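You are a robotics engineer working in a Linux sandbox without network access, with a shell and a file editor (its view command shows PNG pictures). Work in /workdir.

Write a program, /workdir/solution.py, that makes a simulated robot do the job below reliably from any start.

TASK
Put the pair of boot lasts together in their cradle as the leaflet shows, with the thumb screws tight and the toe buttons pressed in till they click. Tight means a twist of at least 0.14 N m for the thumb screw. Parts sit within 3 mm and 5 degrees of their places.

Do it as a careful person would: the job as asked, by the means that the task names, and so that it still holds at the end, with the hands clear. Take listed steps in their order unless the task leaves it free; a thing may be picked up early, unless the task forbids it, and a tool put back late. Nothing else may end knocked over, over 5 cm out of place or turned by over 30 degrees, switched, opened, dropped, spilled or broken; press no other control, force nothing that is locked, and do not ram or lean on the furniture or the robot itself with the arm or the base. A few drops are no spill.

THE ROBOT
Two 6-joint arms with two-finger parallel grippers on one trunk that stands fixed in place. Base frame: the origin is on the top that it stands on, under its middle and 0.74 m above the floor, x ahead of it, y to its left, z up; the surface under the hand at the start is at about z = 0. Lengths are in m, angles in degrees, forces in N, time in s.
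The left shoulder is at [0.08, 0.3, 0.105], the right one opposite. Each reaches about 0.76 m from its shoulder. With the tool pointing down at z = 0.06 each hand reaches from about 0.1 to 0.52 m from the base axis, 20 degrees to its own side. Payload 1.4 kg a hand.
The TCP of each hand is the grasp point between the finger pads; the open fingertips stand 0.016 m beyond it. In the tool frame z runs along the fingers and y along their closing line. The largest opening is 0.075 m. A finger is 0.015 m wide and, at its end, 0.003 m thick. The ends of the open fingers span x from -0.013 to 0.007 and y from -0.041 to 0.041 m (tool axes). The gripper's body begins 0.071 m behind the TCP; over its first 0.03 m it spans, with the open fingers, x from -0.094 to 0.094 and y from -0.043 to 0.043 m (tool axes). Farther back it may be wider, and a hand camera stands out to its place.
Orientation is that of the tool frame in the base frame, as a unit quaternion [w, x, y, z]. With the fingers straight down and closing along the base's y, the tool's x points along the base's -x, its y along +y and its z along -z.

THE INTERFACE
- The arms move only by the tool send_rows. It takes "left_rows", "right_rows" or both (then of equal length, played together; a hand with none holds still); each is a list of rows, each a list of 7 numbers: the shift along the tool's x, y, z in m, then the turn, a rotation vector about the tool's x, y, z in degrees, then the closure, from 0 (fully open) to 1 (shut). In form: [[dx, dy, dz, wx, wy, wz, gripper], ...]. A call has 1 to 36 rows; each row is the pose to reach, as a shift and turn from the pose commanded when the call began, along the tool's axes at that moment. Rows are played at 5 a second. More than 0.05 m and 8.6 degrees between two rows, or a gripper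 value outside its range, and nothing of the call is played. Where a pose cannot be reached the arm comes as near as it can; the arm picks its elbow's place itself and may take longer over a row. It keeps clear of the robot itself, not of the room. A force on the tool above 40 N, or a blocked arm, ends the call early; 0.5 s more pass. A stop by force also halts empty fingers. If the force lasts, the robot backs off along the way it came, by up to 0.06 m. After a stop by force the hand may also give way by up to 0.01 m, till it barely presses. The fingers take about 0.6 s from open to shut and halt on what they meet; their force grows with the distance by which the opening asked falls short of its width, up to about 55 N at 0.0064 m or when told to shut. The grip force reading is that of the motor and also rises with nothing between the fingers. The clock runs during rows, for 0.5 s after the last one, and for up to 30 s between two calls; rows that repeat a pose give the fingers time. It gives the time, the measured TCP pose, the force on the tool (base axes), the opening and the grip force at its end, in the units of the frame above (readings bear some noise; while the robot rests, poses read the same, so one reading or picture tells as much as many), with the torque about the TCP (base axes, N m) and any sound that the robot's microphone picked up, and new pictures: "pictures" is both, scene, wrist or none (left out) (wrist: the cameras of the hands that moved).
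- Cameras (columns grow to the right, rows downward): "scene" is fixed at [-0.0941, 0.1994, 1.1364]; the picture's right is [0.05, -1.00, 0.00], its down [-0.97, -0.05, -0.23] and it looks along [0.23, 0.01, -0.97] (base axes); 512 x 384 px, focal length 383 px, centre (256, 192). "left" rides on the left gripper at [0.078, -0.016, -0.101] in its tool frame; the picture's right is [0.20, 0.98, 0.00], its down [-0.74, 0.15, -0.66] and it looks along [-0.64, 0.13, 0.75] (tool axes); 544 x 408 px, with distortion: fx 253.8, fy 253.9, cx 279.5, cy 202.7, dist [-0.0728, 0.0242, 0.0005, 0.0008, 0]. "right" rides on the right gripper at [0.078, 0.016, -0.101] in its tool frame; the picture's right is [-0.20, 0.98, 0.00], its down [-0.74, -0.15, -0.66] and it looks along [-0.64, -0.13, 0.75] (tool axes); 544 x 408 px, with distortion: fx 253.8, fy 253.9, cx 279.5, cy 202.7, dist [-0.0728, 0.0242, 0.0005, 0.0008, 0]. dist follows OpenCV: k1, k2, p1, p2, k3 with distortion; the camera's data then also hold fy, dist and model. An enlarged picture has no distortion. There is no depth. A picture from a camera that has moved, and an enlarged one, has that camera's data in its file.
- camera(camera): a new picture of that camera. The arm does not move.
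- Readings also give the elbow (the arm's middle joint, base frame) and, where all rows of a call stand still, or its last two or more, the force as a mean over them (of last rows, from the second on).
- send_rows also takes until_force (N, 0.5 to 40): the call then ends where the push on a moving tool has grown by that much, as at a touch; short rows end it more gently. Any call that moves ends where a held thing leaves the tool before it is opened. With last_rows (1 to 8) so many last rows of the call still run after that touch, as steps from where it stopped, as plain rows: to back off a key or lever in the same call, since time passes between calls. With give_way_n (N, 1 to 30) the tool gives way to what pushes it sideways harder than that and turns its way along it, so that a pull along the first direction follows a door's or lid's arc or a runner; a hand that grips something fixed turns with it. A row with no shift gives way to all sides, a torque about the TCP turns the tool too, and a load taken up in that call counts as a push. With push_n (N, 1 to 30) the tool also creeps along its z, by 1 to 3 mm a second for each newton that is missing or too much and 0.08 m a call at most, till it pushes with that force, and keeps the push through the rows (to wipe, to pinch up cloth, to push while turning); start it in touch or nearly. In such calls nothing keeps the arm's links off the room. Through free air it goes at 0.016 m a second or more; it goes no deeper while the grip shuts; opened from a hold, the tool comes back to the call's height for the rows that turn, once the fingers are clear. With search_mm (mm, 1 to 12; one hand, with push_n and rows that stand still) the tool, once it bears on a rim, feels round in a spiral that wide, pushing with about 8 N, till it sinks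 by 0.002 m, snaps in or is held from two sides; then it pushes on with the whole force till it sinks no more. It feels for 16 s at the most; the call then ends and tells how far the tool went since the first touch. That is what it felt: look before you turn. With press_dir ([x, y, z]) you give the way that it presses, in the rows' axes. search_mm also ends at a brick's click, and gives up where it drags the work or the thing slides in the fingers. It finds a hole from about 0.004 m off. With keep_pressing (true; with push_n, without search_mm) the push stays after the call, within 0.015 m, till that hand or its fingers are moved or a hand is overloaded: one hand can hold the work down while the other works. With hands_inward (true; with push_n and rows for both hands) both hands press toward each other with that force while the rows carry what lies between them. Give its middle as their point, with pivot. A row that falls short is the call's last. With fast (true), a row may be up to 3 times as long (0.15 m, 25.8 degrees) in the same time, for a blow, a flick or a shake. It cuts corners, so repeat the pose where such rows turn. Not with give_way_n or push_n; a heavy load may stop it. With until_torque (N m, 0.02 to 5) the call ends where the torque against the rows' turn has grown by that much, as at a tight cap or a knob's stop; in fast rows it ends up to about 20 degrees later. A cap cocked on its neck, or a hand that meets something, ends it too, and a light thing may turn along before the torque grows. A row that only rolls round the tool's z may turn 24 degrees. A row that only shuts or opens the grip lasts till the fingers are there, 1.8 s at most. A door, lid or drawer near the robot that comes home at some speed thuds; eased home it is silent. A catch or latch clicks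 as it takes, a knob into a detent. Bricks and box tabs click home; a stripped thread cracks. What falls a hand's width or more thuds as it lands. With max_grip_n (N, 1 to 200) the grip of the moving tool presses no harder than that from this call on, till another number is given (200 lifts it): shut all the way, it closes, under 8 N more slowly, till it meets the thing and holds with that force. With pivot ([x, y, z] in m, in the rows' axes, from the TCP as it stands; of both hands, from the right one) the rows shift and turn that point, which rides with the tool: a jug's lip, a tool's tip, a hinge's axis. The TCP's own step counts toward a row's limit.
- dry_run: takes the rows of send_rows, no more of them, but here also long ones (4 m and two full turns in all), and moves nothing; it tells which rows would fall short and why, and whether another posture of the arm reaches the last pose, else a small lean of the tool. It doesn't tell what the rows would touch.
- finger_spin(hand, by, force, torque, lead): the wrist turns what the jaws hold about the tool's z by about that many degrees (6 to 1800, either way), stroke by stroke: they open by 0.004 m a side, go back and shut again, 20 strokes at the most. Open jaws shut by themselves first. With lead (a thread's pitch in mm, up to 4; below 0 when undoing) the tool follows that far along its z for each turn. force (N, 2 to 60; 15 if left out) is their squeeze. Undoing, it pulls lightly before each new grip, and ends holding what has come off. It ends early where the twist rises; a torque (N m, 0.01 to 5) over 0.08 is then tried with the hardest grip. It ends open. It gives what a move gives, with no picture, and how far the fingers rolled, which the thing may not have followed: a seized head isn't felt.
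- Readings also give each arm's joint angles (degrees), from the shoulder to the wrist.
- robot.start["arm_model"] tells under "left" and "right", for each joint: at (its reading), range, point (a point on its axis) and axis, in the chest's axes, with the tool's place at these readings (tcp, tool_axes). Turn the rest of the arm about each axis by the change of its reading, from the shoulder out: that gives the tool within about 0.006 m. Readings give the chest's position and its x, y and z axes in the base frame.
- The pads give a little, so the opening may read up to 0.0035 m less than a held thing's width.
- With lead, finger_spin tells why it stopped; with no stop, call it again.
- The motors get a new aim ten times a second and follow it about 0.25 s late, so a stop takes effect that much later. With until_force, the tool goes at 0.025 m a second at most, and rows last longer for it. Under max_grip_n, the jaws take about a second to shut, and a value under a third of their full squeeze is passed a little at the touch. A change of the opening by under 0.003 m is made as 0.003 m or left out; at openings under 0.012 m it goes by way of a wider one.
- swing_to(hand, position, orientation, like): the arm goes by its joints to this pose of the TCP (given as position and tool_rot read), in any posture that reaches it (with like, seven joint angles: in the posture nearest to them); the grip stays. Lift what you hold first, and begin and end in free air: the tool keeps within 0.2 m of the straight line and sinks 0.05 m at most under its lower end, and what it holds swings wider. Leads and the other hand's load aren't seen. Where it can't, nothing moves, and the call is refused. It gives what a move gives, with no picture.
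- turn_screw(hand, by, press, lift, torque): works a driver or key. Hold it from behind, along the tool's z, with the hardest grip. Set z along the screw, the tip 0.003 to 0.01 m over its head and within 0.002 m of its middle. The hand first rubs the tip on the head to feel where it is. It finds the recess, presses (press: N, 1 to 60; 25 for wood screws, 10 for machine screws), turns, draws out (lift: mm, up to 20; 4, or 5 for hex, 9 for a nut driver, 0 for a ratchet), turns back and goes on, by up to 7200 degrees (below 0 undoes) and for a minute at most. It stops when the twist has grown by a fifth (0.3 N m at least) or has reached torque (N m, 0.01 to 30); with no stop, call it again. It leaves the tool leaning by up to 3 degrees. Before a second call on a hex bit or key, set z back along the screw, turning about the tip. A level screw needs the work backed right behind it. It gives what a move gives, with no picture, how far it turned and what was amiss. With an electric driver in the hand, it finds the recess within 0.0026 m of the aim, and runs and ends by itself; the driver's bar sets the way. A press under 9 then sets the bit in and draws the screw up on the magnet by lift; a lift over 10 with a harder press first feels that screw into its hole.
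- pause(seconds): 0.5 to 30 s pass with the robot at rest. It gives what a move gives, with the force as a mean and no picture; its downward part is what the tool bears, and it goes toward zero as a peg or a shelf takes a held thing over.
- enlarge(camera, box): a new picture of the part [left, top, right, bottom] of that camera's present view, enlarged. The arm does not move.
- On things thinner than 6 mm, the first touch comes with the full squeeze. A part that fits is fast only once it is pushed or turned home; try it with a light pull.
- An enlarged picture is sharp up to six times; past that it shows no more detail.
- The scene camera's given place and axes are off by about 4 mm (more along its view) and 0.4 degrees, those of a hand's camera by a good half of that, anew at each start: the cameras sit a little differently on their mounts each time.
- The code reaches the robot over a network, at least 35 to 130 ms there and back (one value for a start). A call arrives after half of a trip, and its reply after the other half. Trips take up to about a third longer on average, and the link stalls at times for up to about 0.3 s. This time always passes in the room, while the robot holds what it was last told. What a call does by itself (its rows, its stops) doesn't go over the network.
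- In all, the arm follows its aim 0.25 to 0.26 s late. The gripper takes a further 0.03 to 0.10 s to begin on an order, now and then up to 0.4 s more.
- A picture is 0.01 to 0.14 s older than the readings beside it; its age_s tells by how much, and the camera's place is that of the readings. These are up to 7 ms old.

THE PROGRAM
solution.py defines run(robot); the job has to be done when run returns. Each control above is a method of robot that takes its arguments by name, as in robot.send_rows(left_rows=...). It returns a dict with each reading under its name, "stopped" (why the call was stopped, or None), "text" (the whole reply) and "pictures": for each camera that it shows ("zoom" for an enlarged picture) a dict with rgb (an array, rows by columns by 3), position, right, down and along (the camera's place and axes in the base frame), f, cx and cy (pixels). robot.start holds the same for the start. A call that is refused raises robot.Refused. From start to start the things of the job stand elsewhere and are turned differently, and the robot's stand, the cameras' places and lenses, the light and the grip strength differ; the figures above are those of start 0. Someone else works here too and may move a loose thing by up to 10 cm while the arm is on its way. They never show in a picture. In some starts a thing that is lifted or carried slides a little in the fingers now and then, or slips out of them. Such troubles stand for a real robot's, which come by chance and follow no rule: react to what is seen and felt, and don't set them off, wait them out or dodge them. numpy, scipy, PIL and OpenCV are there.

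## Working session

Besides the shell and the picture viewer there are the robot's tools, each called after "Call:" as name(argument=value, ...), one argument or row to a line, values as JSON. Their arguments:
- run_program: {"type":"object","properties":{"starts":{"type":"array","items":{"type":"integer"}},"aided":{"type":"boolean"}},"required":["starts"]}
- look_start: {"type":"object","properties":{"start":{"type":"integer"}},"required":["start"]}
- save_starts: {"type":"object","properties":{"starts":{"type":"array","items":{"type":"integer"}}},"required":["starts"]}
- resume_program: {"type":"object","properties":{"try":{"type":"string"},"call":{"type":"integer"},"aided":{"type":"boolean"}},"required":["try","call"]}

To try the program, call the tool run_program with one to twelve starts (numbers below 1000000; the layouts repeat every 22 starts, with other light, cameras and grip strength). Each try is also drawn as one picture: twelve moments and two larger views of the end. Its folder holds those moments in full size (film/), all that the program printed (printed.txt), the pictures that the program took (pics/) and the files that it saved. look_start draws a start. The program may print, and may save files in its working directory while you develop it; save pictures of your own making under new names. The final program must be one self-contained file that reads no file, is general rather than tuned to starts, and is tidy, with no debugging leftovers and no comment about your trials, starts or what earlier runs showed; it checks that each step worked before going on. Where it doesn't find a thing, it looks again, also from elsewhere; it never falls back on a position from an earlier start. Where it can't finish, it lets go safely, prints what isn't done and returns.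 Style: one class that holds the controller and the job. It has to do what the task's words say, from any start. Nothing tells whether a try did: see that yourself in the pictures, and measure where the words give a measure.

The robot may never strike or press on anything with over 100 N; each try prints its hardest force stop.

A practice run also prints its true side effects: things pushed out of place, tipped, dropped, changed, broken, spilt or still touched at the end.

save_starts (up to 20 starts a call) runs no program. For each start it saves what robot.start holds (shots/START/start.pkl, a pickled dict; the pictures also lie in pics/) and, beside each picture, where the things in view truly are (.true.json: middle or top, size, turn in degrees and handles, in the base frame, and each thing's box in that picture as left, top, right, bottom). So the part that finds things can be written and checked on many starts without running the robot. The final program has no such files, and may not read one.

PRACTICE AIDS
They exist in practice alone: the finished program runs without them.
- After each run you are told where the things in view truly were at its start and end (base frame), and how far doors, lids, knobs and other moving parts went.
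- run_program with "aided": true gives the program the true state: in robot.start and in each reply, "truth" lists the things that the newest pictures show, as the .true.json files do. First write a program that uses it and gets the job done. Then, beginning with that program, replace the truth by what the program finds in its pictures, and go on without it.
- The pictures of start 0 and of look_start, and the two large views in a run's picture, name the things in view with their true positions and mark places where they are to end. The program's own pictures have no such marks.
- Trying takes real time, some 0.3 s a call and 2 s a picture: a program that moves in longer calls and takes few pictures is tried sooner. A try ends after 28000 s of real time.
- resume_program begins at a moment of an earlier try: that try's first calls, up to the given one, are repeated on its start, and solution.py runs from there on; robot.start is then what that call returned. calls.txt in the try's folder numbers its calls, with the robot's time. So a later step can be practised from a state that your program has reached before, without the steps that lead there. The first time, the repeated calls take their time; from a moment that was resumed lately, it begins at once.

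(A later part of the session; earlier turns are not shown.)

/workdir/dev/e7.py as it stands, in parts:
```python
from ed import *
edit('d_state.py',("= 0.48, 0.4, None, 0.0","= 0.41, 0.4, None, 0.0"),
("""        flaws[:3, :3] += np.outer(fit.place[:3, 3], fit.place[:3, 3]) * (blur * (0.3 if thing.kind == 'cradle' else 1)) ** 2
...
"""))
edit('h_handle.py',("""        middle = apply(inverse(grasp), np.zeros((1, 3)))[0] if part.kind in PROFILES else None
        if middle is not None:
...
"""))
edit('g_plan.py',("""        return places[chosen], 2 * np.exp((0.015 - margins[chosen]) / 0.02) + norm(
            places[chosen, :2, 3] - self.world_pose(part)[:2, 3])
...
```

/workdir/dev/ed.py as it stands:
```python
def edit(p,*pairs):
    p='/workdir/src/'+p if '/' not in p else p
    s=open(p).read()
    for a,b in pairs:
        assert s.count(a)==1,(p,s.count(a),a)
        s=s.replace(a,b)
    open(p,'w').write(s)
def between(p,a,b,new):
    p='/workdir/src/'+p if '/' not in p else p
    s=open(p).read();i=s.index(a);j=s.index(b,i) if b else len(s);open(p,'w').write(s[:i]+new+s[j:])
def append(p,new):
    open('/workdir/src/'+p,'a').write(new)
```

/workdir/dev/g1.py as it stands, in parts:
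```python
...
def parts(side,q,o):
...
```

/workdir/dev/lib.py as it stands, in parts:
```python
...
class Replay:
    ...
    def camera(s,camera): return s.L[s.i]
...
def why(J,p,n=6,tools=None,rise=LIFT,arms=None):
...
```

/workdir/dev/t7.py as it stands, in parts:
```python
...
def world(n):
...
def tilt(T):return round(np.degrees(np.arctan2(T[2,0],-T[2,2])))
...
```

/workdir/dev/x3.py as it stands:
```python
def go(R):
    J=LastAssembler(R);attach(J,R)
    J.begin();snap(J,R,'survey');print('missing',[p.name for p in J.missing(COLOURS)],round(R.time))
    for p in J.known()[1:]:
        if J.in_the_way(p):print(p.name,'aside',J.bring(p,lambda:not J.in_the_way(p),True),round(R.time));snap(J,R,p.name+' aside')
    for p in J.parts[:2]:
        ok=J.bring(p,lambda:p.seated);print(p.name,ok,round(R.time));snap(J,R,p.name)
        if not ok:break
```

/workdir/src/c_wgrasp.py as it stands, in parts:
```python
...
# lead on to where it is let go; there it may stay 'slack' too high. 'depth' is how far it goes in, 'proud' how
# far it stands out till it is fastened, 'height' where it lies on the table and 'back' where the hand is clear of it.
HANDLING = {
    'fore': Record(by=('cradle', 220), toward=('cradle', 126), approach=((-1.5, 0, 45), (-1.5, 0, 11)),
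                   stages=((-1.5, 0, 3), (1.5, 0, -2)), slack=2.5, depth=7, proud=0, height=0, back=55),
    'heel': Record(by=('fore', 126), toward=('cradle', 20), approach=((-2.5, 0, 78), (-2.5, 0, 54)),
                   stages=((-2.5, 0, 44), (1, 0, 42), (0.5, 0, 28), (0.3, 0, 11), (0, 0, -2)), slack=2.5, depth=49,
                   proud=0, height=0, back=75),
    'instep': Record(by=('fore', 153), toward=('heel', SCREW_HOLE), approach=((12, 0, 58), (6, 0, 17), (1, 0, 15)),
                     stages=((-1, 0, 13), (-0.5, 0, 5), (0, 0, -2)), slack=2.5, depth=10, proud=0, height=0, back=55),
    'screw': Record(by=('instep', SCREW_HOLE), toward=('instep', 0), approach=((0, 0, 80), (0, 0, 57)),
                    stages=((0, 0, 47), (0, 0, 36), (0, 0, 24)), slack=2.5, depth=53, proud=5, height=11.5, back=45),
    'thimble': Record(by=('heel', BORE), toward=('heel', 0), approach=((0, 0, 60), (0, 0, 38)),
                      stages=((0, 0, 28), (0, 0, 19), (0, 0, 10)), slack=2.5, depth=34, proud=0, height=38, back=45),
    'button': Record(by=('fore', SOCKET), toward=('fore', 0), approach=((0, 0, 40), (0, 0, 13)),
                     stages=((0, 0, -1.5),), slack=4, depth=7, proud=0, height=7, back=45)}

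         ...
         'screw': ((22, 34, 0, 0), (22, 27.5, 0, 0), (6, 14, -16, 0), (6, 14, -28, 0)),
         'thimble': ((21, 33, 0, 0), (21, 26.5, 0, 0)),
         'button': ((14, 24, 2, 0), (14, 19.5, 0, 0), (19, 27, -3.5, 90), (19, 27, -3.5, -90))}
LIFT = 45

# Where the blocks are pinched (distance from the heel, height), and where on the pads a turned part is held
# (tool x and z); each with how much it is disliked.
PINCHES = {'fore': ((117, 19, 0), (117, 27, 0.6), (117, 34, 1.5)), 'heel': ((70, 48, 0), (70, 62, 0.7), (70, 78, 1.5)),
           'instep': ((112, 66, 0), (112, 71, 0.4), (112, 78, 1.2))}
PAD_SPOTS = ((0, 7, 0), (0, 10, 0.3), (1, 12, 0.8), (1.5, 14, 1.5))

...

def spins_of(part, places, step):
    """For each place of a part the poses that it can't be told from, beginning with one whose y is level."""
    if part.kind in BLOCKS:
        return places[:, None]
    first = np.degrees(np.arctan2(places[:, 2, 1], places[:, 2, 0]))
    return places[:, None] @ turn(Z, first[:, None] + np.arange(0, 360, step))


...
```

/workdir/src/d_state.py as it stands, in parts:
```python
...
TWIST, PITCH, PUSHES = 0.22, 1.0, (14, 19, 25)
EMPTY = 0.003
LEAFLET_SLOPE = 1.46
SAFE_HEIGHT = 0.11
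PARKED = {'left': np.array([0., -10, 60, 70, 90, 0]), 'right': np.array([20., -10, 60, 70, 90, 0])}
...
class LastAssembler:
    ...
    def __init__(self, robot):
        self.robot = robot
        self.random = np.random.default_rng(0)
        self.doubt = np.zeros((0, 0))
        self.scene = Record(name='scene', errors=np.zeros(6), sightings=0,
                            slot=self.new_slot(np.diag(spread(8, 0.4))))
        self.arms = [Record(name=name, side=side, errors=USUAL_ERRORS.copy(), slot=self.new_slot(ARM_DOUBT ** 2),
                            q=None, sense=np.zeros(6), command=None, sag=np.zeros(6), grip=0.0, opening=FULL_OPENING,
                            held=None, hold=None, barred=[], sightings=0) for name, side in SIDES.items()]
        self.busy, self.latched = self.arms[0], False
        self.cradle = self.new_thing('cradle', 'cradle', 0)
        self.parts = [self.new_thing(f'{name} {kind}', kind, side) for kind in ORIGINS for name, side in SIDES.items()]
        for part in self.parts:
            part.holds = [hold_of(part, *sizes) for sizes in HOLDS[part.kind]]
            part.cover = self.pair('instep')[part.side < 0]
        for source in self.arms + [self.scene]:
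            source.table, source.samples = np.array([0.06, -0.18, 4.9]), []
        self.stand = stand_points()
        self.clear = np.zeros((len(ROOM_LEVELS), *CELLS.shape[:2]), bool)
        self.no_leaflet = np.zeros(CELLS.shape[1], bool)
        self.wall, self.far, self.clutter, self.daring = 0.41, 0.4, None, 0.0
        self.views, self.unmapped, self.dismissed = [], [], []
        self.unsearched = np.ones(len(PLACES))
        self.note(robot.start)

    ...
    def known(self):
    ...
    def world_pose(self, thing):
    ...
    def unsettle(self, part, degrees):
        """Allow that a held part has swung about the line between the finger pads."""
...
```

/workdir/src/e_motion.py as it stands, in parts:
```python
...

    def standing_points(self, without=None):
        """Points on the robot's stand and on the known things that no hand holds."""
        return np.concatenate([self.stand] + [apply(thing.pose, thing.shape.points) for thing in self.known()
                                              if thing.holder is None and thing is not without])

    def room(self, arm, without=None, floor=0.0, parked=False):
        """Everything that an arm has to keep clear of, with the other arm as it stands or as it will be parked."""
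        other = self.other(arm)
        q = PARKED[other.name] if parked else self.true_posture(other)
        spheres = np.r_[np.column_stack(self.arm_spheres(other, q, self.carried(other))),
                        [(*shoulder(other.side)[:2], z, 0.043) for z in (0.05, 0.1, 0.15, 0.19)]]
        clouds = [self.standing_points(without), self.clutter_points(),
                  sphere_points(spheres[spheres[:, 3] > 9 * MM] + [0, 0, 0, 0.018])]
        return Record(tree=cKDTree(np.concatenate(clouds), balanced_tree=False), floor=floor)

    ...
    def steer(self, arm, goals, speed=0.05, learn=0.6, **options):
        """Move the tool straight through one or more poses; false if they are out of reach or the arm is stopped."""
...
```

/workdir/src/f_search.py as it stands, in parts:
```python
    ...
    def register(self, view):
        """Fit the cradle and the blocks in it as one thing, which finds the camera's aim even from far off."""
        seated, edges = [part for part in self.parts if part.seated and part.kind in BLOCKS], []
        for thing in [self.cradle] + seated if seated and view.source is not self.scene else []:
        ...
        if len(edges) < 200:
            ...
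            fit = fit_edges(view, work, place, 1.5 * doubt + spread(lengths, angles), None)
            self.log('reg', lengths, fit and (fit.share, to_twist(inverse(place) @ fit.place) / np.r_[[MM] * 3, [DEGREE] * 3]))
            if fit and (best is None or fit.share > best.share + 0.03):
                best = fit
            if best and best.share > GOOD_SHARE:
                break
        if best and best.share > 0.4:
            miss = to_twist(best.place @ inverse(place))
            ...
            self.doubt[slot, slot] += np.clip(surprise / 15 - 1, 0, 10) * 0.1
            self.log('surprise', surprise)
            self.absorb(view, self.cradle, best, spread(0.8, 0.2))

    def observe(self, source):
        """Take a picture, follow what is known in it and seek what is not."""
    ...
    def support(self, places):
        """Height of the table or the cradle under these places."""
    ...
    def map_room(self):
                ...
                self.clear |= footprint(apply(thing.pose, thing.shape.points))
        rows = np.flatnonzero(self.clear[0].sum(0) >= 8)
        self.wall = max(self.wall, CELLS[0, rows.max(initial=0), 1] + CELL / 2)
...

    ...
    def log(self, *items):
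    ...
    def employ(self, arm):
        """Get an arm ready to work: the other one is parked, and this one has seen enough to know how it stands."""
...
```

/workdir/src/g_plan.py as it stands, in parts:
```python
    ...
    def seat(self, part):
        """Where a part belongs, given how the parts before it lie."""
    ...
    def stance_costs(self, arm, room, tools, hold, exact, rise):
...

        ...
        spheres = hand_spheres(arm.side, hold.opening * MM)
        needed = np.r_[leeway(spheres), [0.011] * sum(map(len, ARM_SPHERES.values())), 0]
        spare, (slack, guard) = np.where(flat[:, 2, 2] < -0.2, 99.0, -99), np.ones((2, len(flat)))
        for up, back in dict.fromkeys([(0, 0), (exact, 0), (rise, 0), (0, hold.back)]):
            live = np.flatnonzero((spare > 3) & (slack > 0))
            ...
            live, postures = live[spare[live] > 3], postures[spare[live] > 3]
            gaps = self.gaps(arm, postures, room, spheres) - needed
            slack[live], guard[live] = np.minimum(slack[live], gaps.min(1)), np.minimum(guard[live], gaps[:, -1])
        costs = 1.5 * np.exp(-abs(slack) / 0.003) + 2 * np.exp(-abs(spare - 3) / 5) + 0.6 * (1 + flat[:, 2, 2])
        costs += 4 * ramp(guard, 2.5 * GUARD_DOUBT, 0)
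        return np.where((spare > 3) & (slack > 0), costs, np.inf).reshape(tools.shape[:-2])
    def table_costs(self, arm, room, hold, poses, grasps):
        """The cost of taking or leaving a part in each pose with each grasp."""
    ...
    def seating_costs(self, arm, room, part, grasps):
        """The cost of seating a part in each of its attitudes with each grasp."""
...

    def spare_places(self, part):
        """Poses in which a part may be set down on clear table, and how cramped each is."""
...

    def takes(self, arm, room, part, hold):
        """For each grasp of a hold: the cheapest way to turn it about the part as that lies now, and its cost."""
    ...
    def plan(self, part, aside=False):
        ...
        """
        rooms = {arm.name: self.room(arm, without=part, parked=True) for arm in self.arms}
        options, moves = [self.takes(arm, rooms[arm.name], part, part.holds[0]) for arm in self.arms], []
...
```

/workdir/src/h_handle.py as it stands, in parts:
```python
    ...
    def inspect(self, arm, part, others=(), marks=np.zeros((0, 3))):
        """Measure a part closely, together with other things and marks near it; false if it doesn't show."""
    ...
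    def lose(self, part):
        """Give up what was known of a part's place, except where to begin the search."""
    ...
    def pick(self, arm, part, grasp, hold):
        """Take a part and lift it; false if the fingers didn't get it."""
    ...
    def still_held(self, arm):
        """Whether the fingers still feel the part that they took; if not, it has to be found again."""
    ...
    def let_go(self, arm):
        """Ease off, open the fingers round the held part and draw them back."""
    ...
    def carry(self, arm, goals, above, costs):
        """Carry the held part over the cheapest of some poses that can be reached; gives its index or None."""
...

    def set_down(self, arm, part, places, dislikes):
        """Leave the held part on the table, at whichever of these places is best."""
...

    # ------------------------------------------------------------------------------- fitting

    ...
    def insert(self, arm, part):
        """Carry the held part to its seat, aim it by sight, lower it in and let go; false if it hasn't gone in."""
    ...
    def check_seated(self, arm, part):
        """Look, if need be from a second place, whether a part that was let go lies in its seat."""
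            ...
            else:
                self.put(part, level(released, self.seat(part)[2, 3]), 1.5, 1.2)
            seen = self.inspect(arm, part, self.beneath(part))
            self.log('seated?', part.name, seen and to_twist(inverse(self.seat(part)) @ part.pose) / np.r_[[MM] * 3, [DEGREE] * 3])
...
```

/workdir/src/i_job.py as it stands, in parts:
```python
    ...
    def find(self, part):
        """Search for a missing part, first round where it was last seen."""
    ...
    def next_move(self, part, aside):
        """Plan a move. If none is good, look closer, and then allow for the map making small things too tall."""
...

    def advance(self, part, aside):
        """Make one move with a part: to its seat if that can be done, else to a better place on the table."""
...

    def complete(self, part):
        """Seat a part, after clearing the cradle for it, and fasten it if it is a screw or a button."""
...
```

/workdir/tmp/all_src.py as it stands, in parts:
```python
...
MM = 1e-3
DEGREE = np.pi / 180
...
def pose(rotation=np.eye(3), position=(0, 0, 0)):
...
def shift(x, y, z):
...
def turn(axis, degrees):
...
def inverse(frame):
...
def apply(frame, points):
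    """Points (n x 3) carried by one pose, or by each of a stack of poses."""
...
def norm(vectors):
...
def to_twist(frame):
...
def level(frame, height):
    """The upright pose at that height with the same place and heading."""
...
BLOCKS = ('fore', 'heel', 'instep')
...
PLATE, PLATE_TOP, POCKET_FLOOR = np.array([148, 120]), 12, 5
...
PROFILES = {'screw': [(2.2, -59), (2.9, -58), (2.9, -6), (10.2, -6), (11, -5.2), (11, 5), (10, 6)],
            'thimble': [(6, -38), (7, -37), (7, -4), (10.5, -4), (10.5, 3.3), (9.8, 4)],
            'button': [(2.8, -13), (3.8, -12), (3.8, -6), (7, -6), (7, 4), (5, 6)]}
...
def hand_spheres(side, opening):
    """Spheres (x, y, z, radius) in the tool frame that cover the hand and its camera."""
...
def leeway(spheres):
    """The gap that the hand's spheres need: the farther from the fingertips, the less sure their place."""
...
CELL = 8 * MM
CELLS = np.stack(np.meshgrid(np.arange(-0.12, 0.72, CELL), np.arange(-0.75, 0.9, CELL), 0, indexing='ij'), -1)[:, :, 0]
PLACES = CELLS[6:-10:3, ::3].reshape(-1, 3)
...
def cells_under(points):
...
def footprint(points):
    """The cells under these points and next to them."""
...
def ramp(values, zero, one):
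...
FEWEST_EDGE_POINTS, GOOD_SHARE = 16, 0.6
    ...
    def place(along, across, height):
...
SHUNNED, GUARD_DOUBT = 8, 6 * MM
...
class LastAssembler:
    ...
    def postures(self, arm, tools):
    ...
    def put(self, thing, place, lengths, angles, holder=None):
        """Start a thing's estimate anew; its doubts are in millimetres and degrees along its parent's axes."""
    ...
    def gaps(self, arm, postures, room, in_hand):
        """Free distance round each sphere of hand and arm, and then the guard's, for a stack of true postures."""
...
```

```bash
cd /workdir/dev; cat > e.py <<'EOF'
from ed import *
edit('f_search.py',
("""            if fit and (best is None or fit.share > best.share + 0.03):
                best = fit
            if best and best.share > GOOD_SHARE:
                break
""","""            if fit and (best is None or fit.share > best.share + 0.05):
                best = fit
            if best and best.share > GOOD_SHARE or view.camera[2, 3] < 0.4 * norm(place[:3, 3]):
                break
"""),
("""            self.log('reg', lengths, fit and (fit.share, to_twist(inverse(place) @ fit.place) / np.r_[[MM] * 3, [DEGREE] * 3]))
""",""),
("""            self.log('surprise', surprise)
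""","""            (surprise > 15 or best.share < 0.55) and self.log('reg', lengths, best.share, surprise, to_twist(inverse(place) @ best.place) / np.r_[[MM] * 3, [DEGREE] * 3])
"""))
edit('h_handle.py',
("""                self.put(part, level(released, self.seat(part)[2, 3]), 1.5, 1.2)
""","""                part.seated = flush = part.kind == 'instep'
                self.put(part, level(released, self.seat(part)[2, 3]), 0.8 if flush else 1.5, 0.4 if flush else 1.2)
"""))
edit('g_plan.py',
("""        spare, (slack, guard) = np.where(flat[:, 2, 2] < -0.2, 99.0, -99), np.ones((2, len(flat)))
""","""        spare, (slack, guard, roll) = np.where(flat[:, 2, 2] < -0.2, 99.0, -99), np.ones((3, len(flat)))
"""),
("""            gaps = self.gaps(arm, postures, room, spheres) - needed
""","""            gaps = self.gaps(arm, postures, room, spheres) - needed
            roll[live] = np.maximum(roll[live], np.abs(postures[:, 4] - 90))
"""),
("costs += 4 * ramp(guard, 2.5 * GUARD_DOUBT, 0)","costs += 4 * ramp(guard, 2.5 * GUARD_DOUBT, 0) + 1.5 * ramp(roll, 35, 70)"))
EOF
python3 e.py; cat t7.py t14.py; cat ../tmp/t7.txt | cut -c1-220 | head -40
```

```text
"plan offline from true places"
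from lib import *
import json
def world(n):
    st=pickle.load(open(f'/workdir/shots/{n}/start.pkl','rb'));J=LastAssembler(Fake(st));T=json.load(open(f'/workdir/shots/{n}/pics/000_scene.true.json'))['things']
    cy={0:.28,4:.28,8:.28,10:.28,11:.28,12:.28,13:.28,1:.38,6:.38,16:.38,18:.38,5:.33,15:.33,3:.23,2:.18,14:.18,7:.13,17:.08,19:.08,9:.03}[n]
    cx=.285 if n in(3,5,7,15) else .335
    J.put(J.cradle,shift(cx,cy,0),1,1);J.far=cx+.148;J.wall=cy+.41;J.clear[:,(CELLS[:,0,0]>-.03)&(CELLS[:,0,0]<.64)]=True;J.clear[:,:,CELLS[0,:,1]>J.wall]=False;J.clear[:,:,CELLS[0,:,1]<cy-.42]=False
    J.no_leaflet[:]=abs(CELLS[0,:,1]-cy)>.2
    for th in T:
        t,P=truth_pose(J,th)
        if t:J.put(t,P,1,1)
        else:
            k=[k for k in PROFILES if k in th['name']]
            if k:
                p=J.missing(k)[0] if k[0]!='button' else J.pair('button')['blue' in th['name']]
                z=np.array(PROFILES[p.kind])[:,1];P=shift(*th['centre'])@turn(Z,th['yaw'])@turn(Y,th.get('tilt',0))@shift(0,0,-(z.min()+z.max())/2*MM);J.put(p,P,1,1)
            elif 'tread' in th['name']:
                pts=apply(shift(*th['centre'])@turn(Z,th['yaw']),grid(np.linspace(-.5,.5,30)*th['size'][0],np.linspace(-.5,.5,30)*th['size'][1],[0]));J.clear[:2]&=~footprint(pts)
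    for t in J.known():J.clear|=footprint(apply(t.pose,t.shape.points))
    return J
def tilt(T):return round(np.degrees(np.arctan2(T[2,0],-T[2,2])))
if __name__=='__main__':
  for n in eval(sys.argv[1]):
    J=world(n);out=[];t0=time.time()
    def do(p,aside=False):
        for k in range(3):
            for J.daring in (0,.012,.026):
                J.clutter=None;m=J.plan(p,aside)
                if m:break
            if m is None:out.append(p.name+' NONE');break
            J.busy=m.arm
            out.append('%s%s:%s%.1f/%d%s'%(p.name[0],p.kind[0],m.arm.name[0],m.cost,tilt(p.pose@m.grasp),'' if m.place is None else '>')+('*%d'%[h is m.hold for h in p.holds].index(True) if m.hold is not p.holds[0] else '')+('!' if J.daring else ''))
            if m.place is None:break
            p.pose=m.place
            if aside:return
        if not aside:p.pose=J.seat(p);p.seated=True
        if not aside and p.kind in('screw','button'):
            if p.kind=='screw':w=J.widest_sweep(p,Record(opening=32,back=35));out.append('(%s)'%(w and len(w[1])))
            else:out.append('(%.1f)'%J.stances(p,(1.5,0,25),np.array([0,-8,8,-16,16,-24,24]),Record(opening=0,back=35))[1].min())
    for p in J.known()[1:]:
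        if p.kind in PROFILES and J.support(apply(p.pose,p.shape.points)).max()>0:do(p,True)
    for p in J.parts:
        if p.pose is not None:do(p)
        else:p.pose=J.seat(p);p.seated=True
    print(n,' '.join(out),round(time.time()-t0),flush=True)
from t7 import *
n=int(sys.argv[1]);J=world(n);p=J.parts[int(sys.argv[2])]
for o in J.parts:
    if o is not p:J.put(o,J.seat(o),1,1);o.seated=True
    if o.kind=='fore' and o.side==-1:J.clear[:,(CELLS[:,0,0]>-.03)&(CELLS[:,0,0]<.64)]|=(CELLS[0,:,1]<J.wall)&(CELLS[0,:,1]>J.cradle.pose[1,3]-.3)
if p.pose is None:J.put(p,shift(.3,J.cradle.pose[1,3]-.2,.007)@turn(Y,90),1,1)
h=p.holds[0];rel=np.degrees(np.arctan2(h.grasps[:,0,2],-h.grasps[:,2,2])).round(1)
np.set_printoptions(precision=1)
for arm in J.arms:
    room=J.room(arm,without=p,parked=True)
    c=J.seating_costs(arm,room,p,h.grasps).min(0)
    places,cr=J.spare_places(p);spins=spins_of(p,places[:300],180)
    c=J.table_costs(arm,room,h,spins,h.grasps).min((0,1))
hd=HANDLING[p.kind];low=hd.stages[-1][2]+hd.slack
for r in eval(sys.argv[3]):
    print('rel',r);tools=((J.seat(p)@shift(0,0,low*MM)@attitudes_of(p)[0])[:,None]@h.grasps[rel==r]).reshape(-1,4,4)
    why(J,p,3,tools,hd.approach[0][2]-low)
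0 ls:l5.0/1> rt:l1.6/-7> lf:l2.0/-23 rf:l0.3/0 lh:l2.2/0 rh:l2.3/-7 li:l5.1/-30 ri:l3.8/0 ls:l1.5/-15 (23) rs:l7.7/-10>*1 rs:l1.3/-15 (23) lt:l0.3/-23 rt:l0.3/-23 72
1 lf:l7.8/0 rf:l1.5/-23 lh:l2.0/0 rh:l2.7/-23 li:l1.0/-15 ri:l1.3/-23 ls:l0.2/-18 (23) rs:l4.5/-32> rs:l1.5/-15 (23) lt:l0.3/-23 rt:l0.6/-23 rb:l4.4/30 (0.2) 22
2 rt:l1.8/-23> lf:l3.0/-30 rf:l0.5/-15 lh:l2.8/-23 rh:l2.2/-7 li:r2.5/-30 ri:l1.8/-15 ls:l1.6/-14 (23) rs:l5.7/-13 (23) lt:l0.4/-30 rt:l0.4/-23 lb:l3.7/-45 (0.2) rb:l5.4/-45 (0.2) 45
3 rt:r3.4/-53> lf:r3.4/-30 rf:l0.9/0 lh:l1.7/0 rh:l2.0/-7 li:l0.8/-15 ri:l5.0/-30 ls:l1.8/-14 (23) rs:l3.7/1> rs:l1.3/-15 (23) lt:l0.6/-23 rt:l0.3/-23 lb:r8.0/0> lb:r3.8/30 (0.9) 47
4 ls:r8.5/-8>*2 lf:r3.1/-15> lf:l1.0/0 rf:l9.4/0> rf:l0.3/-7 lh:l2.3/0 rh:l2.2/-7 li:l1.2/-23 ri:l3.9/-7 ls:l1.5/-15 (23) rs:l3.7/-9> rs:l1.3/-15 (23) lt:l0.3/-23 rt:l0.4/-30 lb:l3.8/-45 (0.2) right button NONE (0.2) 43
5 ls:l5.1/-17> rt:l1.9/-30> lb:l7.3/-8> lf:l1.9/-23 rf:l3.3/15 lh:l2.0/-7 rh:l1.8/0 li:l0.7/-15 ri:l0.8/-7 ls:l2.0/-15 (23) rs:l1.5/-14 (23) lt:l0.3/-23 rt:l0.4/-30 lb:l33.4/0> lb:l33.4/0> lb:l33.4/0> (0.3) 83
6 lf:l0.4/-7 rf:l0.3/-7 lh:l2.2/-7 rh:l2.5/-15 li:l0.8/-7 ri:l4.1/-15 ls:l3.7/17> ls:l1.4/-15 (23) rs:l9.1/-47>*2 rs:l1.7/-15 (23) lt:l0.3/-23 rt:l0.7/-53 28
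7 rs:r8.0/-39> lb:r7.5/-15> lf:r3.0/-30 rf:l1.0/-7 lh:l2.7/-15 rh:l2.0/-7 li:r1.7/-15 ri:l1.4/-7 ls:l1.5/-14 (23) rs:l2.4/-7 (23) lt:l0.4/-23 right thimble NONE lb:r4.8/30 (0.3) 41
8 ls:l5.4/3> lt:l1.9/-30> rb:l7.0/0> lf:l0.3/0 rf:l6.6/-38> rf:l0.4/0 lh:l2.3/0 rh:l1.9/0 li:l1.2/-23 ri:l1.2/-23 ls:l1.6/-15 (23) lt:l0.3/-23 rt:l2.6/-53 lb:r8.9/0> lb:l4.5/-45 (0.2) rb:l7.7/0> rb:l4.3/-45 (0.2) 74
9 rs:l7.0/13> lt:l1.9/-15> lb:r7.8/0> lf:r0.3/-7 rf:l10.0/0> rf:l0.3/-7 lh:r3.4/-23 rh:l3.0/-7 li:r1.5/-7 ri:l1.5/-15 ls:r2.4/-6 (18) rs:l2.2/-15 (23) lt:l0.5/-38 rt:l0.4/-30 lb:l3.7/-45 (0.3) rb:l4.1/30 (0.2) 72
10 ls:l6.3/-16> lf:l0.3/0 rf:l0.2/0 lh:l2.3/0 rh:l2.0/0 li:l1.1/-23 ri:l1.0/-15 ls:l1.7/-15 (23) rs:l8.1/32>*2 rs:l1.3/-15 (23) lt:l0.3/-23 rt:l0.6/-45 lb:r9.6/-38> lb:l4.6/30 (0.2) rb:l8.7/0> rb:l4.3/-45 (0.2) 48
11 lt:l1.6/-15> rb:l6.7/-8> lf:l3.0/-30 rf:l1.5/-23 lh:l2.3/0 rh:l2.1/-7 li:l1.2/-23 ri:l0.7/-15 ls:l1.6/-14 (23) rs:l4.7/-2> rs:l1.3/-15 (23) lt:l0.3/-23 rt:l0.3/-23 left button NONE (0.2) rb:l4.3/-45 (0.2) 75
12 ls:l5.0/-2> rs:l4.8/-6> rt:l2.1/-7> rb:l7.0/8> lf:l0.2/-7 rf:l0.2/-7 lh:l4.7/0> lh:l2.2/0 rh:l4.2/-7> rh:l2.1/0 li:l0.8/-15 ri:l3.1/-45 ls:l1.5/-15 (23) rs:l1.3/-15 (23) lt:l0.3/-23 rt:l0.3/-23 lb:l3.8/-45 (0.2) rb:l4
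13 lb:l10.8/8>*1 lf:l1.8/-15 rf:l0.3/0 lh:l4.4/0> lh:l2.2/0 rh:l2.1/0 li:l1.2/-23 ri:l0.6/-7 ls:l1.9/-14 (23) rs:l8.8/17>*3 rs:l1.3/-15 (23) lt:l0.4/-23 rt:l0.5/-38 lb:l3.8/-45 (0.2) rb:l11.6/-3>*3 rb:l4.3/-45 (0.2) 50
14 lt:l1.7/-15> lb:l6.8/0> rb:l7.0/0> lf:r2.1/-23 rf:l0.9/-7 lh:l2.6/-15 rh:l2.2/-7 li:l1.3/-23 ri:l0.8/-15 ls:l5.7/-44 (23) lt:l0.4/-30 lb:l3.8/30 (0.2) rb:l4.3/30 (0.2) 58
15 rs:l4.8/1> lf:l0.2/0 rf:l10.2/0> rf:l0.3/-7 lh:l2.1/-7 rh:l2.5/0 li:l0.8/-15 ls:r4.8/1> ls:l2.6/-15 (23) rs:l1.4/-15 (23) lt:l0.4/-30 rt:l0.9/23 lb:l33.5/-8> lb:l33.4/0> lb:l33.4/0> (0.3) 56
16 ls:l4.7/-2> lf:l0.3/0 rf:l0.4/0 lh:l2.1/0 rh:l2.5/0 li:l0.7/-15 ls:l1.4/-15 (23) lt:l0.3/-23 rt:l1.8/-53 rb:l10.9/-37>*2 rb:l3.6/-45 (0.2) 24
17 lf:l0.8/-15 rf:l1.5/-23 lh:l3.5/-23 rh:l2.4/-15 li:r1.8/-7 ri:l1.5/-15 ls:l5.4/-6> ls:l1.9/-22 (17) rs:l10.2/-40>*2 rs:l2.0/-15 (23) lt:l0.4/-30 rt:l0.6/-23 lb:r4.4/-45 (0.2) rb:l5.2/-38 (0.2) 32
18 lf:l0.2/-7 rf:l8.5/0> rf:l0.3/0 lh:l2.2/-7 rh:l2.5/-15 li:l0.7/-15 ls:l4.5/-28 (23) rs:l4.7/-46> rs:l1.6/-15 (23) lt:l0.3/-23 lb:l33.8/-15> lb:l33.7/-15> lb:l33.7/-15> (0.2) 30
19 ls:l5.5/1> rb:l7.3/0> lf:l0.9/-15 rf:l0.4/-7 lh:l3.3/-30 rh:l2.4/-15 li:r1.9/-15 ri:l1.4/-7 ls:l1.9/-15 (17) lt:l0.4/-30 rt:l0.6/-45 lb:r5.8/23 (0.2) rb:l4.7/-38 (0.2) 40
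```

```bash
cd /workdir/dev; cat > e.py <<'EOF'
from ed import *
edit('c_wgrasp.py',
("""# far it stands out till it is fastened, 'height' where it lies on the table and 'back' where the hand is clear of it.""",
 """# far it stands out till it is fastened and 'back' where the hand is clear of it."""),
("slack=2.5, depth=7, proud=0, height=0, back=55","slack=2.5, depth=7, proud=0, back=55"),
("proud=0, height=0, back=75","proud=0, back=75"),
("depth=10, proud=0, height=0,","depth=10, proud=0,"),
("proud=5, height=11.5,","proud=5,"),("proud=0, height=38,","proud=0,"),("slack=4, depth=7, proud=0, height=7,","slack=4.5, depth=7, proud=0,"),
("""((21, 33, 0, 0), (21, 26.5, 0, 0)),""","""((21, 33, 0, 0), (21, 26.5, 0, 0), (14, 24, -24, 0)),"""),
("""LIFT = 45
""","""LIFT = 45

# Ways to leave a small part on the table: its tilt when let go, its tilt at rest, and how much that is disliked.
LEAVINGS = {'screw': ((82, 82, 0), (122, 82, 4)), 'thimble': ((0, 0, 0), (84, 84, 3), (122, 84, 5)),
            'button': ((90, 90, 0), (0, 0, 3), (112, 90, 4))}
"""),
("""def spins_of(""",'''def lying(part, tilt):
    """The pose in which a part touches the table with that tilt."""
    return shift(0, 0, -apply(turn(Y, tilt), part.shape.points)[:, 2].min()) @ turn(Y, tilt)


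def spins_of('''))
edit('e_motion.py',
('''    def standing_points(self, without=None):
        """Points on the robot's stand and on the known things that no hand holds."""
        return np.concatenate([self.stand] + [apply(thing.pose, thing.shape.points) for thing in self.known()
                                              if thing.holder is None and thing is not without])

    def room(self, arm, without=None, floor=0.0, parked=False):''','''    def standing_points(self, without=None, later=False):
        """Points on the robot's stand and on all other things that no hand holds; now, or when it is a part's turn."""
        clouds = [self.stand]
        for thing in [self.cradle] + self.parts:
            later = later and thing is not without
            if later and thing is not self.cradle:
                clouds.append(apply(self.seat(thing), thing.shape.points))
            elif thing.pose is not None and thing.holder is None and thing is not without:
                clouds.append(apply(thing.pose, thing.shape.points))
        return np.concatenate(clouds)

    def room(self, arm, without=None, floor=0.0, parked=False, later=False):'''),
("self.standing_points(without), self","self.standing_points(without, later), self"))
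between('g_plan.py',"    def spare_places","    def takes",'''    def spare_places(self, part, tilt, rest, dislike):
        """Poses in which a part may be let go on clear table, those in which it will rest, and their costs."""
        free = self.clear[0] & ~footprint(self.standing_points(part))
        free = cv2.distanceTransform(free.astype(np.uint8), cv2.DIST_L2, 3) * CELL
        spots = PLACES[(free[cells_under(PLACES)] > 0.03) & (PLACES[:, 0] < 0.5) & (PLACES[:, 0] > 0.02)]
        upright = part.kind in PROFILES and rest == 0
        spots = (pose(position=spots)[:, None] @ turn(Z, [0] if upright else np.arange(0, 360, 15))).reshape(-1, 4, 4)
        spots = self.random.permutation(spots)[:8000]
        margins = free[cells_under(apply(spots @ lying(part, rest), part.shape.sparse))].min(1)
        chosen = np.flatnonzero(margins > 0.015)[:120 if upright else 1200]
        spots, costs = spots[chosen], dislike + 2 * np.exp((0.015 - margins[chosen]) / 0.02)
        costs += 3 * ramp(spots[:, 0, 3], 0.15, 0) + norm((spots - self.world_pose(part))[:, :2, 3])
        return Record(places=spots @ lying(part, tilt), rests=spots @ lying(part, rest), costs=costs,
                      step=15 if upright else 180)

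    def leavings(self, part):
        return (self.spare_places(part, *way) for way in LEAVINGS.get(part.kind, [(0, 0, 0)]))

''')
between('g_plan.py',"        rooms = {arm.name",None,'''        now, later = ({arm.name: self.room(arm, without=part, parked=True, later=when) for arm in self.arms}
                      for when in (False, aside))
        options, moves = [self.takes(arm, now[arm.name], part, part.holds[0]) for arm in self.arms], []
        for option in options:
            option.seating = self.seating_costs(option.arm, later[option.arm.name], part, option.hold.grasps).min(0)
            costs = option.costs + option.seating + np.where(aside, np.inf, 0)
            moves.append(Record(cost=costs.min(), arm=option.arm, hold=option.hold, leaving=None,
                                grasp=option.grasps[costs.argmin()]))
        others = [self.takes(arm, now[arm.name], part, hold) for arm in self.arms for hold in part.holds[1:]
                  if min(option.costs.min() for option in options) > 4 or min(move.cost for move in moves) > 14]
        for count, leaving in enumerate(self.leavings(part)):
            if min(move.cost for move in moves) > (14 if count else 6):
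                moves += self.detours(part, leaving, now, options + others, later, options)
        move = min(moves, key=lambda move: move.cost)
        return move if np.isfinite(move.cost) else None

    def detours(self, part, leaving, now, firsts, later, seconds):
        """For each first option the best move that sets a part down, counting in the best second one that seats it."""
        firsts = [option for option in firsts if np.isfinite(option.costs).any()]
        if len(leaving.places) == 0 or not firsts:
            return []

        def through(option, costs, places, rooms):
            arm, hold, spins = option.arm, option.hold, spins_of(part, places, leaving.step)
            spheres = hand_spheres(arm.side, hold.opening * MM)
            heights = apply(spins[0][:, None] @ hold.grasps, spheres[:, :3])[..., 2] - spheres[:, 3]
            usable = (heights - leeway(spheres) > 0).all(-1).any(0) & np.isfinite(costs)
            cheapest = np.flatnonzero(usable)[np.argsort(costs[usable])[:12]]
            table = np.full((len(places), len(costs)), np.inf)
            table[:, cheapest] = self.table_costs(arm, rooms[arm.name], hold, spins, hold.grasps[cheapest]).min(1)
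            return table + costs

        onward = np.min([through(option, option.seating + option.extra, leaving.rests, later).min(1)
                         for option in seconds], 0)
        moves = []
        for option in sorted(firsts, key=lambda option: option.costs.min())[:6]:
            costs = through(option, option.costs, leaving.places, now)
            costs += (1 + leaving.costs + np.minimum(onward, HOPELESS))[:, None]
            place, grasp = np.unravel_index(costs.argmin(), costs.shape)
            moves.append(Record(cost=costs.min(), arm=option.arm, hold=option.hold, grasp=option.grasps[grasp],
                                leaving=Record(places=leaving.places[[place]], rests=leaving.rests[[place]], costs=[0])))
        return moves
''')
edit('d_state.py',("""EMPTY = 0.003
""","""EMPTY = 0.003
HOPELESS = 30
"""),
("""        self.no_leaflet = np.zeros""","""        self.clear[:, CELLS[:, 0, 0] < BACK_EDGE] = True
        self.no_leaflet = np.zeros"""),
("LEAFLET_SLOPE = 1.46","LEAFLET_SLOPE, BACK_EDGE = 1.46, -0.04"))
edit('f_search.py',("rows = np.flatnonzero(self.clear[0].sum(0) >= 8)","rows = np.flatnonzero(self.clear[0, CELLS[:, 0, 0] >= BACK_EDGE].sum(0) >= 8)"))
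between('h_handle.py',"    def set_down","    # ------------------------------------------------------------------------------- fitting",'''    def set_down(self, arm, part, leaving):
        """Leave the held part on the table, at whichever of some places is best."""
        spins = spins_of(part, leaving.places[:200], 7.5)
        poses, dislikes = spins.reshape(-1, 4, 4), np.repeat(leaving.costs[:200], spins.shape[1])[:, None]
        chosen = self.carry(arm, poses, (0, 0, LIFT * MM),
                            lambda room, grasps: self.table_costs(arm, room, arm.hold, poses, grasps) + dislikes)
        if chosen is None:
            return
        place = poses[chosen]
        self.unsettle(part, 3)
        self.inspect(arm, part)
        for height in (7, 0.5):
            if self.still_held(arm):
                self.steer(arm, shift(0, 0, height * MM) @ place @ inverse(part.pose), learn=0.6 * (height > 1))
        if self.still_held(arm):
            self.let_go(arm)
            level_place = shift(*part.pose[:2, 3], place[2, 3]) @ pose(place[:3, :3])
            self.put(part, level_place, (2, 2, 0.3), (0.2, 0.2, 3) if part.kind in BLOCKS else (1, 1, 8))
            if not np.allclose(leaving.places, leaving.rests) or not self.inspect(arm, part):
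                self.lose(part)
                self.observe(arm)

''')
between('i_job.py',"    def advance","    def complete",'''    def carry_out(self, move, part):
        """Make one move with a part: to its seat if that can be done, else to a better place on the table."""
        arm = move.arm
        self.employ(arm)
        source = part.pose
        if source is None or not self.pick(arm, part, move.grasp, move.hold):
            return
        self.inspect(arm, part)
        self.log('in hand', to_twist(move.grasp @ part.pose) / np.r_[[MM] * 3, [DEGREE] * 3])
        if move.leaving:
            self.set_down(arm, part, move.leaving)
        elif self.insert(arm, part):
            self.check_seated(arm, part)
        self.put_away(arm)
        if self.still_held(arm):
            self.set_down(arm, part, Record(places=source[None], rests=source[None], costs=[0]))

    def put_away(self, arm):
        """Set down on clear table whatever a hand still holds."""
        for _ in range(2):
            for leaving in self.leavings(arm.held) if self.still_held(arm) else []:
                self.set_down(arm, arm.held, leaving)
                if not self.still_held(arm):
                    return
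                arm.barred = []

    def in_the_way(self, part):
        """Whether a small part lies on the cradle, or so near it that the lasts would hem it in."""
        outside = (np.abs(apply(inverse(self.cradle.pose) @ part.pose, part.shape.points)[:, :2]) - PLATE * MM).max(1)
        if part.kind in BLOCKS or part.seated or outside.min() > 0.06:
            return False
        rooms = [self.room(arm, without=part, parked=True, later=True) for arm in self.arms]
        return outside.min() < 0.005 or all(self.takes(arm, room, part, part.holds[0]).costs.min() > 6
                                            for arm, room in zip(self.arms, rooms))

    def bring(self, part, there, aside=False):
        """Move a part till it is there, finding it again whenever it is lost."""
        patience = 5 if aside else 12
        while not part.holder and (part.pose is not None or self.find(part)):
            if there():
                return True
            move = self.next_move(part, aside) if patience > 0 else None
            self.log('move', part.name, move and (move.arm.name, round(move.cost, 1), move.leaving and round(np.arccos(move.leaving.places[0, 2, 2]) / DEGREE), move.hold.opening, self.daring))
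            if move:
                self.carry_out(move, part)
            elif part.pose is not None or patience <= 0:
                break
            patience -= 6 if move and move.cost > HOPELESS else 1
        return False

''')
edit('/workdir/dev/t7.py',("'' if m.place is None else '>')","'' if m.leaving is None else '>%d'%round(np.arccos(m.leaving.places[0,2,2])/DEGREE))"),
("if m.place is None:break\n            p.pose=m.place","if m.leaving is None:break\n            p.pose=m.leaving.rests[0]"),
("p.kind in PROFILES and J.support(apply(p.pose,p.shape.points)).max()>0","J.in_the_way(p)"),
("J.clear[:,(CELLS[:,0,0]>-.03)&","J.clear[:,(CELLS[:,0,0]>-.3)&"))
EOF
python3 e.py; export OMP_NUM_THREADS=1 OPENBLAS_NUM_THREADS=1; (python3 t7.py '[4,7,11]' > ../tmp/a.txt 2>&1 &  python3 t7.py '[5,15,18]' > ../tmp/b.txt 2>&1; wait); cat ../tmp/a.txt ../tmp/b.txt
```

```text
4 ls:r9.9/-8>82*2 lf:r3.1/-15>0 lf:l1.0/0 rf:l9.4/0>0 rf:l0.3/-7 lh:l0.8/-15 rh:l0.8/-15 li:l1.2/-23 ri:l3.9/-7 ls:l2.9/-22 (23) rs:l5.1/-9>82 rs:l2.7/-15 (23) lt:l0.3/-23 rt:l0.4/-30 lb:l4.1/-45 (0.2) rb:l17.0/-45>112*1 rb:l4.7/-45 (0.2) 66
7 rs:r8.5/-39>82 lb:r8.9/-8>90 lf:r3.0/-30 rf:l1.0/-7 lh:l1.1/-15 rh:l0.7/-7 li:r1.7/-15 ri:l1.4/-7 ls:l2.9/-21 (23) rs:l3.0/-22 (23) lt:l0.4/-23 rt:l7.0/30>0*2 rt:l0.3/-23 lb:l4.4/-45 (0.2) 69
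11 lt:l1.8/-15>0 left button NONE rb:l8.3/0>90 lf:l3.0/-30 rf:l1.5/-23 lh:l0.8/-15 rh:l0.8/-15 li:l1.2/-23 ri:l0.7/-15 ls:l3.0/-21 (23) rs:l6.0/-9>82 rs:l2.7/-15 (23) lt:l0.3/-23 rt:l0.3/-23 left button NONE (0.2) rb:l4.6/-45 (0.2) 129
5 ls:l6.4/-17>82 rt:l2.0/-15>0 lb:l33.9/0>90 lf:l0.3/0 rf:l3.3/15 lh:l0.7/-7 rh:l0.8/-15 li:l0.7/-15 ri:l0.8/-7 ls:l3.3/-15 (23) rs:l2.7/-21 (23) lt:l0.3/-23 rt:l0.3/-23 lb:l33.5/0>90 lb:l33.4/0>90 lb:l33.4/0>90 (0.3) 297
15 rs:l6.2/1>82 lf:l0.2/0 rf:l10.2/0>0 rf:l0.3/-7 lh:l0.7/-7 rh:l1.6/0 li:l0.8/-15 ls:r6.0/1>82 ls:l3.8/-22 (23) rs:l2.8/-22 (23) lt:l0.4/-30 rt:l0.3/-23 lb:l33.6/-8>90 lb:l33.5/0>90 lb:l33.5/0>90 (0.3) 214
18 lf:l0.2/-7 rf:l8.5/0>0 rf:l0.3/0 lh:l0.8/-15 rh:l0.9/-15 li:l0.7/-15 ls:l5.3/-28 (23) rs:l6.6/-32>82 rs:l2.8/-15 (23) lt:l0.3/-23 lb:l4.7/-45 (0.2) 17
```

```bash
cd /workdir/dev; export OMP_NUM_THREADS=1 OPENBLAS_NUM_THREADS=1; cat > t16.py <<'EOF'
from t7 import *
np.set_printoptions(precision=1)
J=world(11);p=J.parts[10];print(p.pose[:3,3]*1000,p.pose[:3,2]);print([(t.name,(t.pose[:3,3]*1000).round()) for t in J.known() if norm(t.pose[:2,3]-p.pose[:2,3])<.15])
for H in range(4):os.environ['H']=str(H);print('hold',H);why(J,p,2)
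J=world(5);p=J.parts[10]
for o in J.parts:
    if o is not p:J.put(o,J.seat(o),1,1);o.seated=True
J.clear[:,(CELLS[:,0,0]<.64)]|=(CELLS[0,:,1]<J.wall)&(CELLS[0,:,1]>J.cradle.pose[1,3]-.4)
h=p.holds[0];rel=np.degrees(np.arctan2(h.grasps[:,0,2],-h.grasps[:,2,2])).round(1)
for arm in J.arms:
  room=J.room(arm,without=p,parked=True)
  c=J.seating_costs(arm,room,p,h.grasps).min(0);print(arm.name,'seat',sorted(set(rel[np.isfinite(c)])))
  for way in LEAVINGS['button'][:2]:
    l=J.spare_places(p,*way);c=J.table_costs(arm,room,h,spins_of(p,l.places[:100],l.step),h.grasps).min((0,1));print(way,np.array(sorted(set(rel[np.isfinite(c)]))))
EOF
python3 t16.py; python3 t14.py 5 10 '[45,-45,52.5]'
```

```text
[376.6 147.6   7. ] [ 0.7 -0.7  0. ]
[('cradle', array([335., 280.,   0.])), ('left fore', array([253.,  80.,   0.])), ('left heel', array([419.,  90.,  -0.])), ('left thimble', array([341., 235.,  43.])), ('left button', array([377., 148.,   7.]))]
hold 0
l tilt -45 roll 14 [ 28.  -5. 147.  -9.  90. -21.] spare [28. 26. 35.] slack -3.5 way 0 [-36. -20. -20.   8.] at [358. 121.  51.] vs [356. 115.  47.]
l tilt -45 roll 14 [ 28.  -4. 147. -10.  90. -21.] spare [28. 26. 35.] slack -5.2 way 0 [ 4. 15.  9.  3.] at [385. 160.  11.] vs [383. 160.  12.]
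r tilt 7 roll -15 [ 63.  61.  41.  66. 101. -75.] spare [22. 14. 24.] slack -1.6 way 0 [ -8. -15.   9.   3.] at [380. 163.  14.] vs [379. 164.  12.]
r tilt 15 roll -15 [ 65.  68.  29.  74. 109. -72.] spare [14. 21. 18.] slack -2.9 way 0 [ -8. -15.   9.   3.] at [380. 164.  13.] vs [379. 164.  12.]
hold 1
l tilt -45 roll 14 [ 28.  -5. 147.  -9.  90. -21.] spare [28. 26. 34.] slack -4.0 way 0 [ 4. 13.  9.  3.] at [381. 160.  12.] vs [379. 160.  12.]
l tilt -37 roll 14 [ 30.  -2. 139.   3.  94. -19.] spare [36. 35. 42.] slack -4.9 way 0 [-36. -18. -20.   8.] at [363. 119.  51.] vs [363. 115.  47.]
r tilt 0 roll -15 [ 61.  56.  47.  62.  93. -77.] spare [26. 19. 13.] slack -1.0 way 0 [ -4.  21. -34.  11.] at [350. 128.  48.] vs [348. 116.  45.]
r tilt 7 roll -15 [ 63.  61.  40.  67. 101. -74.] spare [21. 13. 24.] slack -2.1 way 0 [ -8. -13.   9.   3.] at [377. 163.  14.] vs [375. 164.  12.]
hold 2
l tilt 0 roll 0 [  33.   18.  107.   54.   90. -100.] spare [18. 18. 18.] slack -8.4 way 0 [-28.  24. -34.  11.] at [372. 112.  55.] vs [371. 111.  50.]
l tilt 0 roll 0 [  33.   18.  107.   54.   90. -100.] spare [18. 18. 18.] slack -8.4 way 0 [-28.  24. -34.  11.] at [372. 112.  55.] vs [371. 111.  50.]
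right unreachable
hold 3
l tilt -22 roll 0 [ 30.  17. 108.  49. 112.  76.] spare [39. 28. 29.] slack -8.0 way 0 [ 2. 16. 14.  2.] at [363. 161.   7.] vs [363. 160.  12.]
l tilt -7 roll 0 [ 22.  21. 103.  54.  97.  69.] spare [34. 25. 25.] slack -8.0 way 0 [ 2. 16. 14.  2.] at [363. 161.   7.] vs [363. 160.  12.]
r tilt -22 roll 0 [56. 57. 44. 57. 93.  8.] spare [31. 27. 16.] slack -8.0 way 0 [ 2. 16. 14.  2.] at [363. 161.   7.] vs [363. 160.  12.]
r tilt -22 roll 0 [56. 57. 44. 57. 93.  8.] spare [31. 27. 16.] slack -8.0 way 0 [ 2. 16. 14.  2.] at [363. 161.   7.] vs [363. 160.  12.]
left seat [np.float64(-30.0), np.float64(-22.5), np.float64(-15.0), np.float64(-7.5), np.float64(0.0), np.float64(7.5), np.float64(15.0), np.float64(22.5), np.float64(30.0), np.float64(37.5), np.float64(45.0)]
(90, 90, 0) [-120.  -112.5 -105.   -97.5  -90.   -82.5  -75.   -67.5  -60.   -52.5  -45.    60.    67.5   75.    82.5   90.    97.5  105.   112.5  120.   127.5  135. ]
(0, 0, 3) [-37.5 -30.  -22.5 -15.   -7.5   0.    7.5  15.   22.5  30.   37.5  45. ]
right seat []
(90, 90, 0) [-120.  -112.5 -105.   -97.5  -90.   -82.5  -75.   -67.5  -60.   -52.5  -45.    60.    67.5   75.    82.5   90.    97.5  105.   112.5  120.   127.5  135. ]
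(0, 0, 3) [-37.5 -30.  -22.5 -15.   -7.5   0.    7.5  15.   22.5  30.   37.5  45. ]Traceback (most recent call last):
  File "/workdir/dev/t14.py", line 12, in <module>
    places,cr=J.spare_places(p);spins=spins_of(p,places[:300],180)
              ~~~~~~~~~~~~~~^^^
TypeError: LastAssembler.spare_places() missing 3 required positional arguments: 'tilt', 'rest', and 'dislike'
```

```bash
cd /workdir/dev; cat > e.py <<'EOF'
from ed import *
edit('g_plan.py',
("np.r_[leeway(spheres), [0.011]","np.r_[leeway(spheres) - self.daring / 9, [0.011]"))
edit('c_wgrasp.py',("(1.5, 14, 1.5))","(1.5, 14, 1.5), (4, 14, 3), (-1, 14, 3))"))
edit('i_job.py',("""                if move:
                    break
""","""                if move and move.cost < HOPELESS:
                    break
"""))
edit('/workdir/dev/t7.py',("if m:break","if m and m.cost<30:break"))
edit('/workdir/dev/t14.py',("""    places,cr=J.spare_places(p);spins=spins_of(p,places[:300],180)
    c=J.table_costs(arm,room,h,spins,h.grasps).min((0,1))
""",""))
EOF
python3 e.py; export OMP_NUM_THREADS=1 OPENBLAS_NUM_THREADS=1; python3 t14.py 5 10 '[-45,60]'; (python3 t7.py '[11]' > ../tmp/a.txt 2>&1 &  python3 t7.py '[5,15]' > ../tmp/b.txt 2>&1; wait); cat ../tmp/a.txt ../tmp/b.txt
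```

```text
rel -45
l tilt 37 roll 0 [ 73. -18. 150.  68. 123. -56.] spare [20.  8.  9.] slack 0.3 way 0 [-2. 14. 14.  2.] at [211. 263.  50.] vs [213. 264.  48.]
l tilt 37 roll 0 [ 65.  -9. 144.  69. 120. -48.] spare [19.  9.  9.] slack -0.4 way 0 [-8. 15.  9.  3.] at [210. 259.  50.] vs [210. 258.  46.]
l tilt 37 roll 0 [ 74. -18. 150.  68. 122. -56.] spare [20.  8. 10.] slack -0.7 way 0 [-2. 14. 14.  2.] at [209. 262.  48.] vs [210. 260.  46.]
r tilt 45 roll 0 [ 61.  62.  45.  57.  47. 113.] spare [ 5. 10.  5.] slack -9.4 way 0 [-40.  26. -58.  14.] at [274. 235.  71.] vs [276. 242.  68.]
r tilt 45 roll 0 [ 61.  62.  46.  57.  47. 112.] spare [ 6. 11.  6.] slack -9.7 way 0 [-52.  23. -34.  11.] at [268. 236.  45.] vs [269. 232.  44.]
r tilt 45 roll 0 [ 61.  62.  45.  58.  47. 112.] spare [ 6. 10.  6.] slack -10.3 way 0 [-28.  23. -34.  11.] at [255. 250.  63.] vs [255. 247.  65.]
rel 60
l tilt -52 roll 0 [ 61. -41. 154.  68. 142.  91.] spare [10. -5. 10.] slack -3.3 way 0 [  4. -15.   9.   3.] at [208. 260.  46.] vs [208. 260.  46.]
l tilt -52 roll 0 [ 62. -40. 153.  70. 142.  94.] spare [10. -7.  9.] slack -1.4 way 1 [-12.  25. -86.  22.] at [ 99. 242. 146.] vs [ 78. 270. 123.]
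l tilt -52 roll 0 [ 63. -40. 152.  72. 142.  95.] spare [10. -7.  7.] slack 0.5 way 0 [-12.  25. -86.  22.] at [129. 260. 124.] vs [ 94. 280. 112.]
r tilt -59 roll 0 [ 84.  38.  85.   3. 123.  22.] spare [55. 52. 55.] slack 0.6 way 0 [  5. -14.  14.   2.] at [210. 262.  49.] vs [210. 260.  46.]
r tilt -52 roll 0 [ 66.  66.  25.  63.  42. -58.] spare [23. 32. 31.] slack 0.4 way 0 [  5. -14.  14.   2.] at [209. 283.  49.] vs [210. 284.  46.]
r tilt -59 roll 0 [ 64.  58.  45.  47.  35. -55.] spare [33. 31. 31.] slack 0.3 way 0 [  5. -14.  14.   2.] at [210. 282.  49.] vs [211. 280.  47.]
11 lt:l1.8/-15>0 lb:r12.0/8>90*1! rb:l9.7/0>90 lf:l3.0/-30 rf:l1.5/-23 lh:l0.8/-15 rh:l0.8/-15 li:l1.2/-23 ri:l0.7/-15 ls:l3.0/-21 (23) rs:l6.0/-9>82 rs:l2.7/-15 (23) lt:l0.3/-23 rt:l0.3/-23 lb:l4.2/-45 (0.2) rb:l4.6/-45 (0.2) 121
5 ls:l6.4/-17>82 rt:l2.0/-15>0 lb:l10.7/0>90 lf:l0.3/0 rf:l3.3/15 lh:l0.7/-7 rh:l0.8/-15 li:l0.7/-15 ri:l0.8/-7 ls:l3.3/-15 (23) rs:l2.7/-21 (23) lt:l0.3/-23 rt:l0.3/-23 lb:r6.6/30 (1.0) 108
15 rs:l6.2/1>82 lf:l0.2/0 rf:l10.2/0>0 rf:l0.3/-7 lh:l0.7/-7 rh:l1.6/0 li:l0.8/-15 ls:r6.0/1>82 ls:l3.8/-22 (23) rs:l2.8/-22 (23) lt:l0.4/-30 rt:l0.3/-23 lb:l10.2/-8>90 lb:r6.5/30 (1.0) 98
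```

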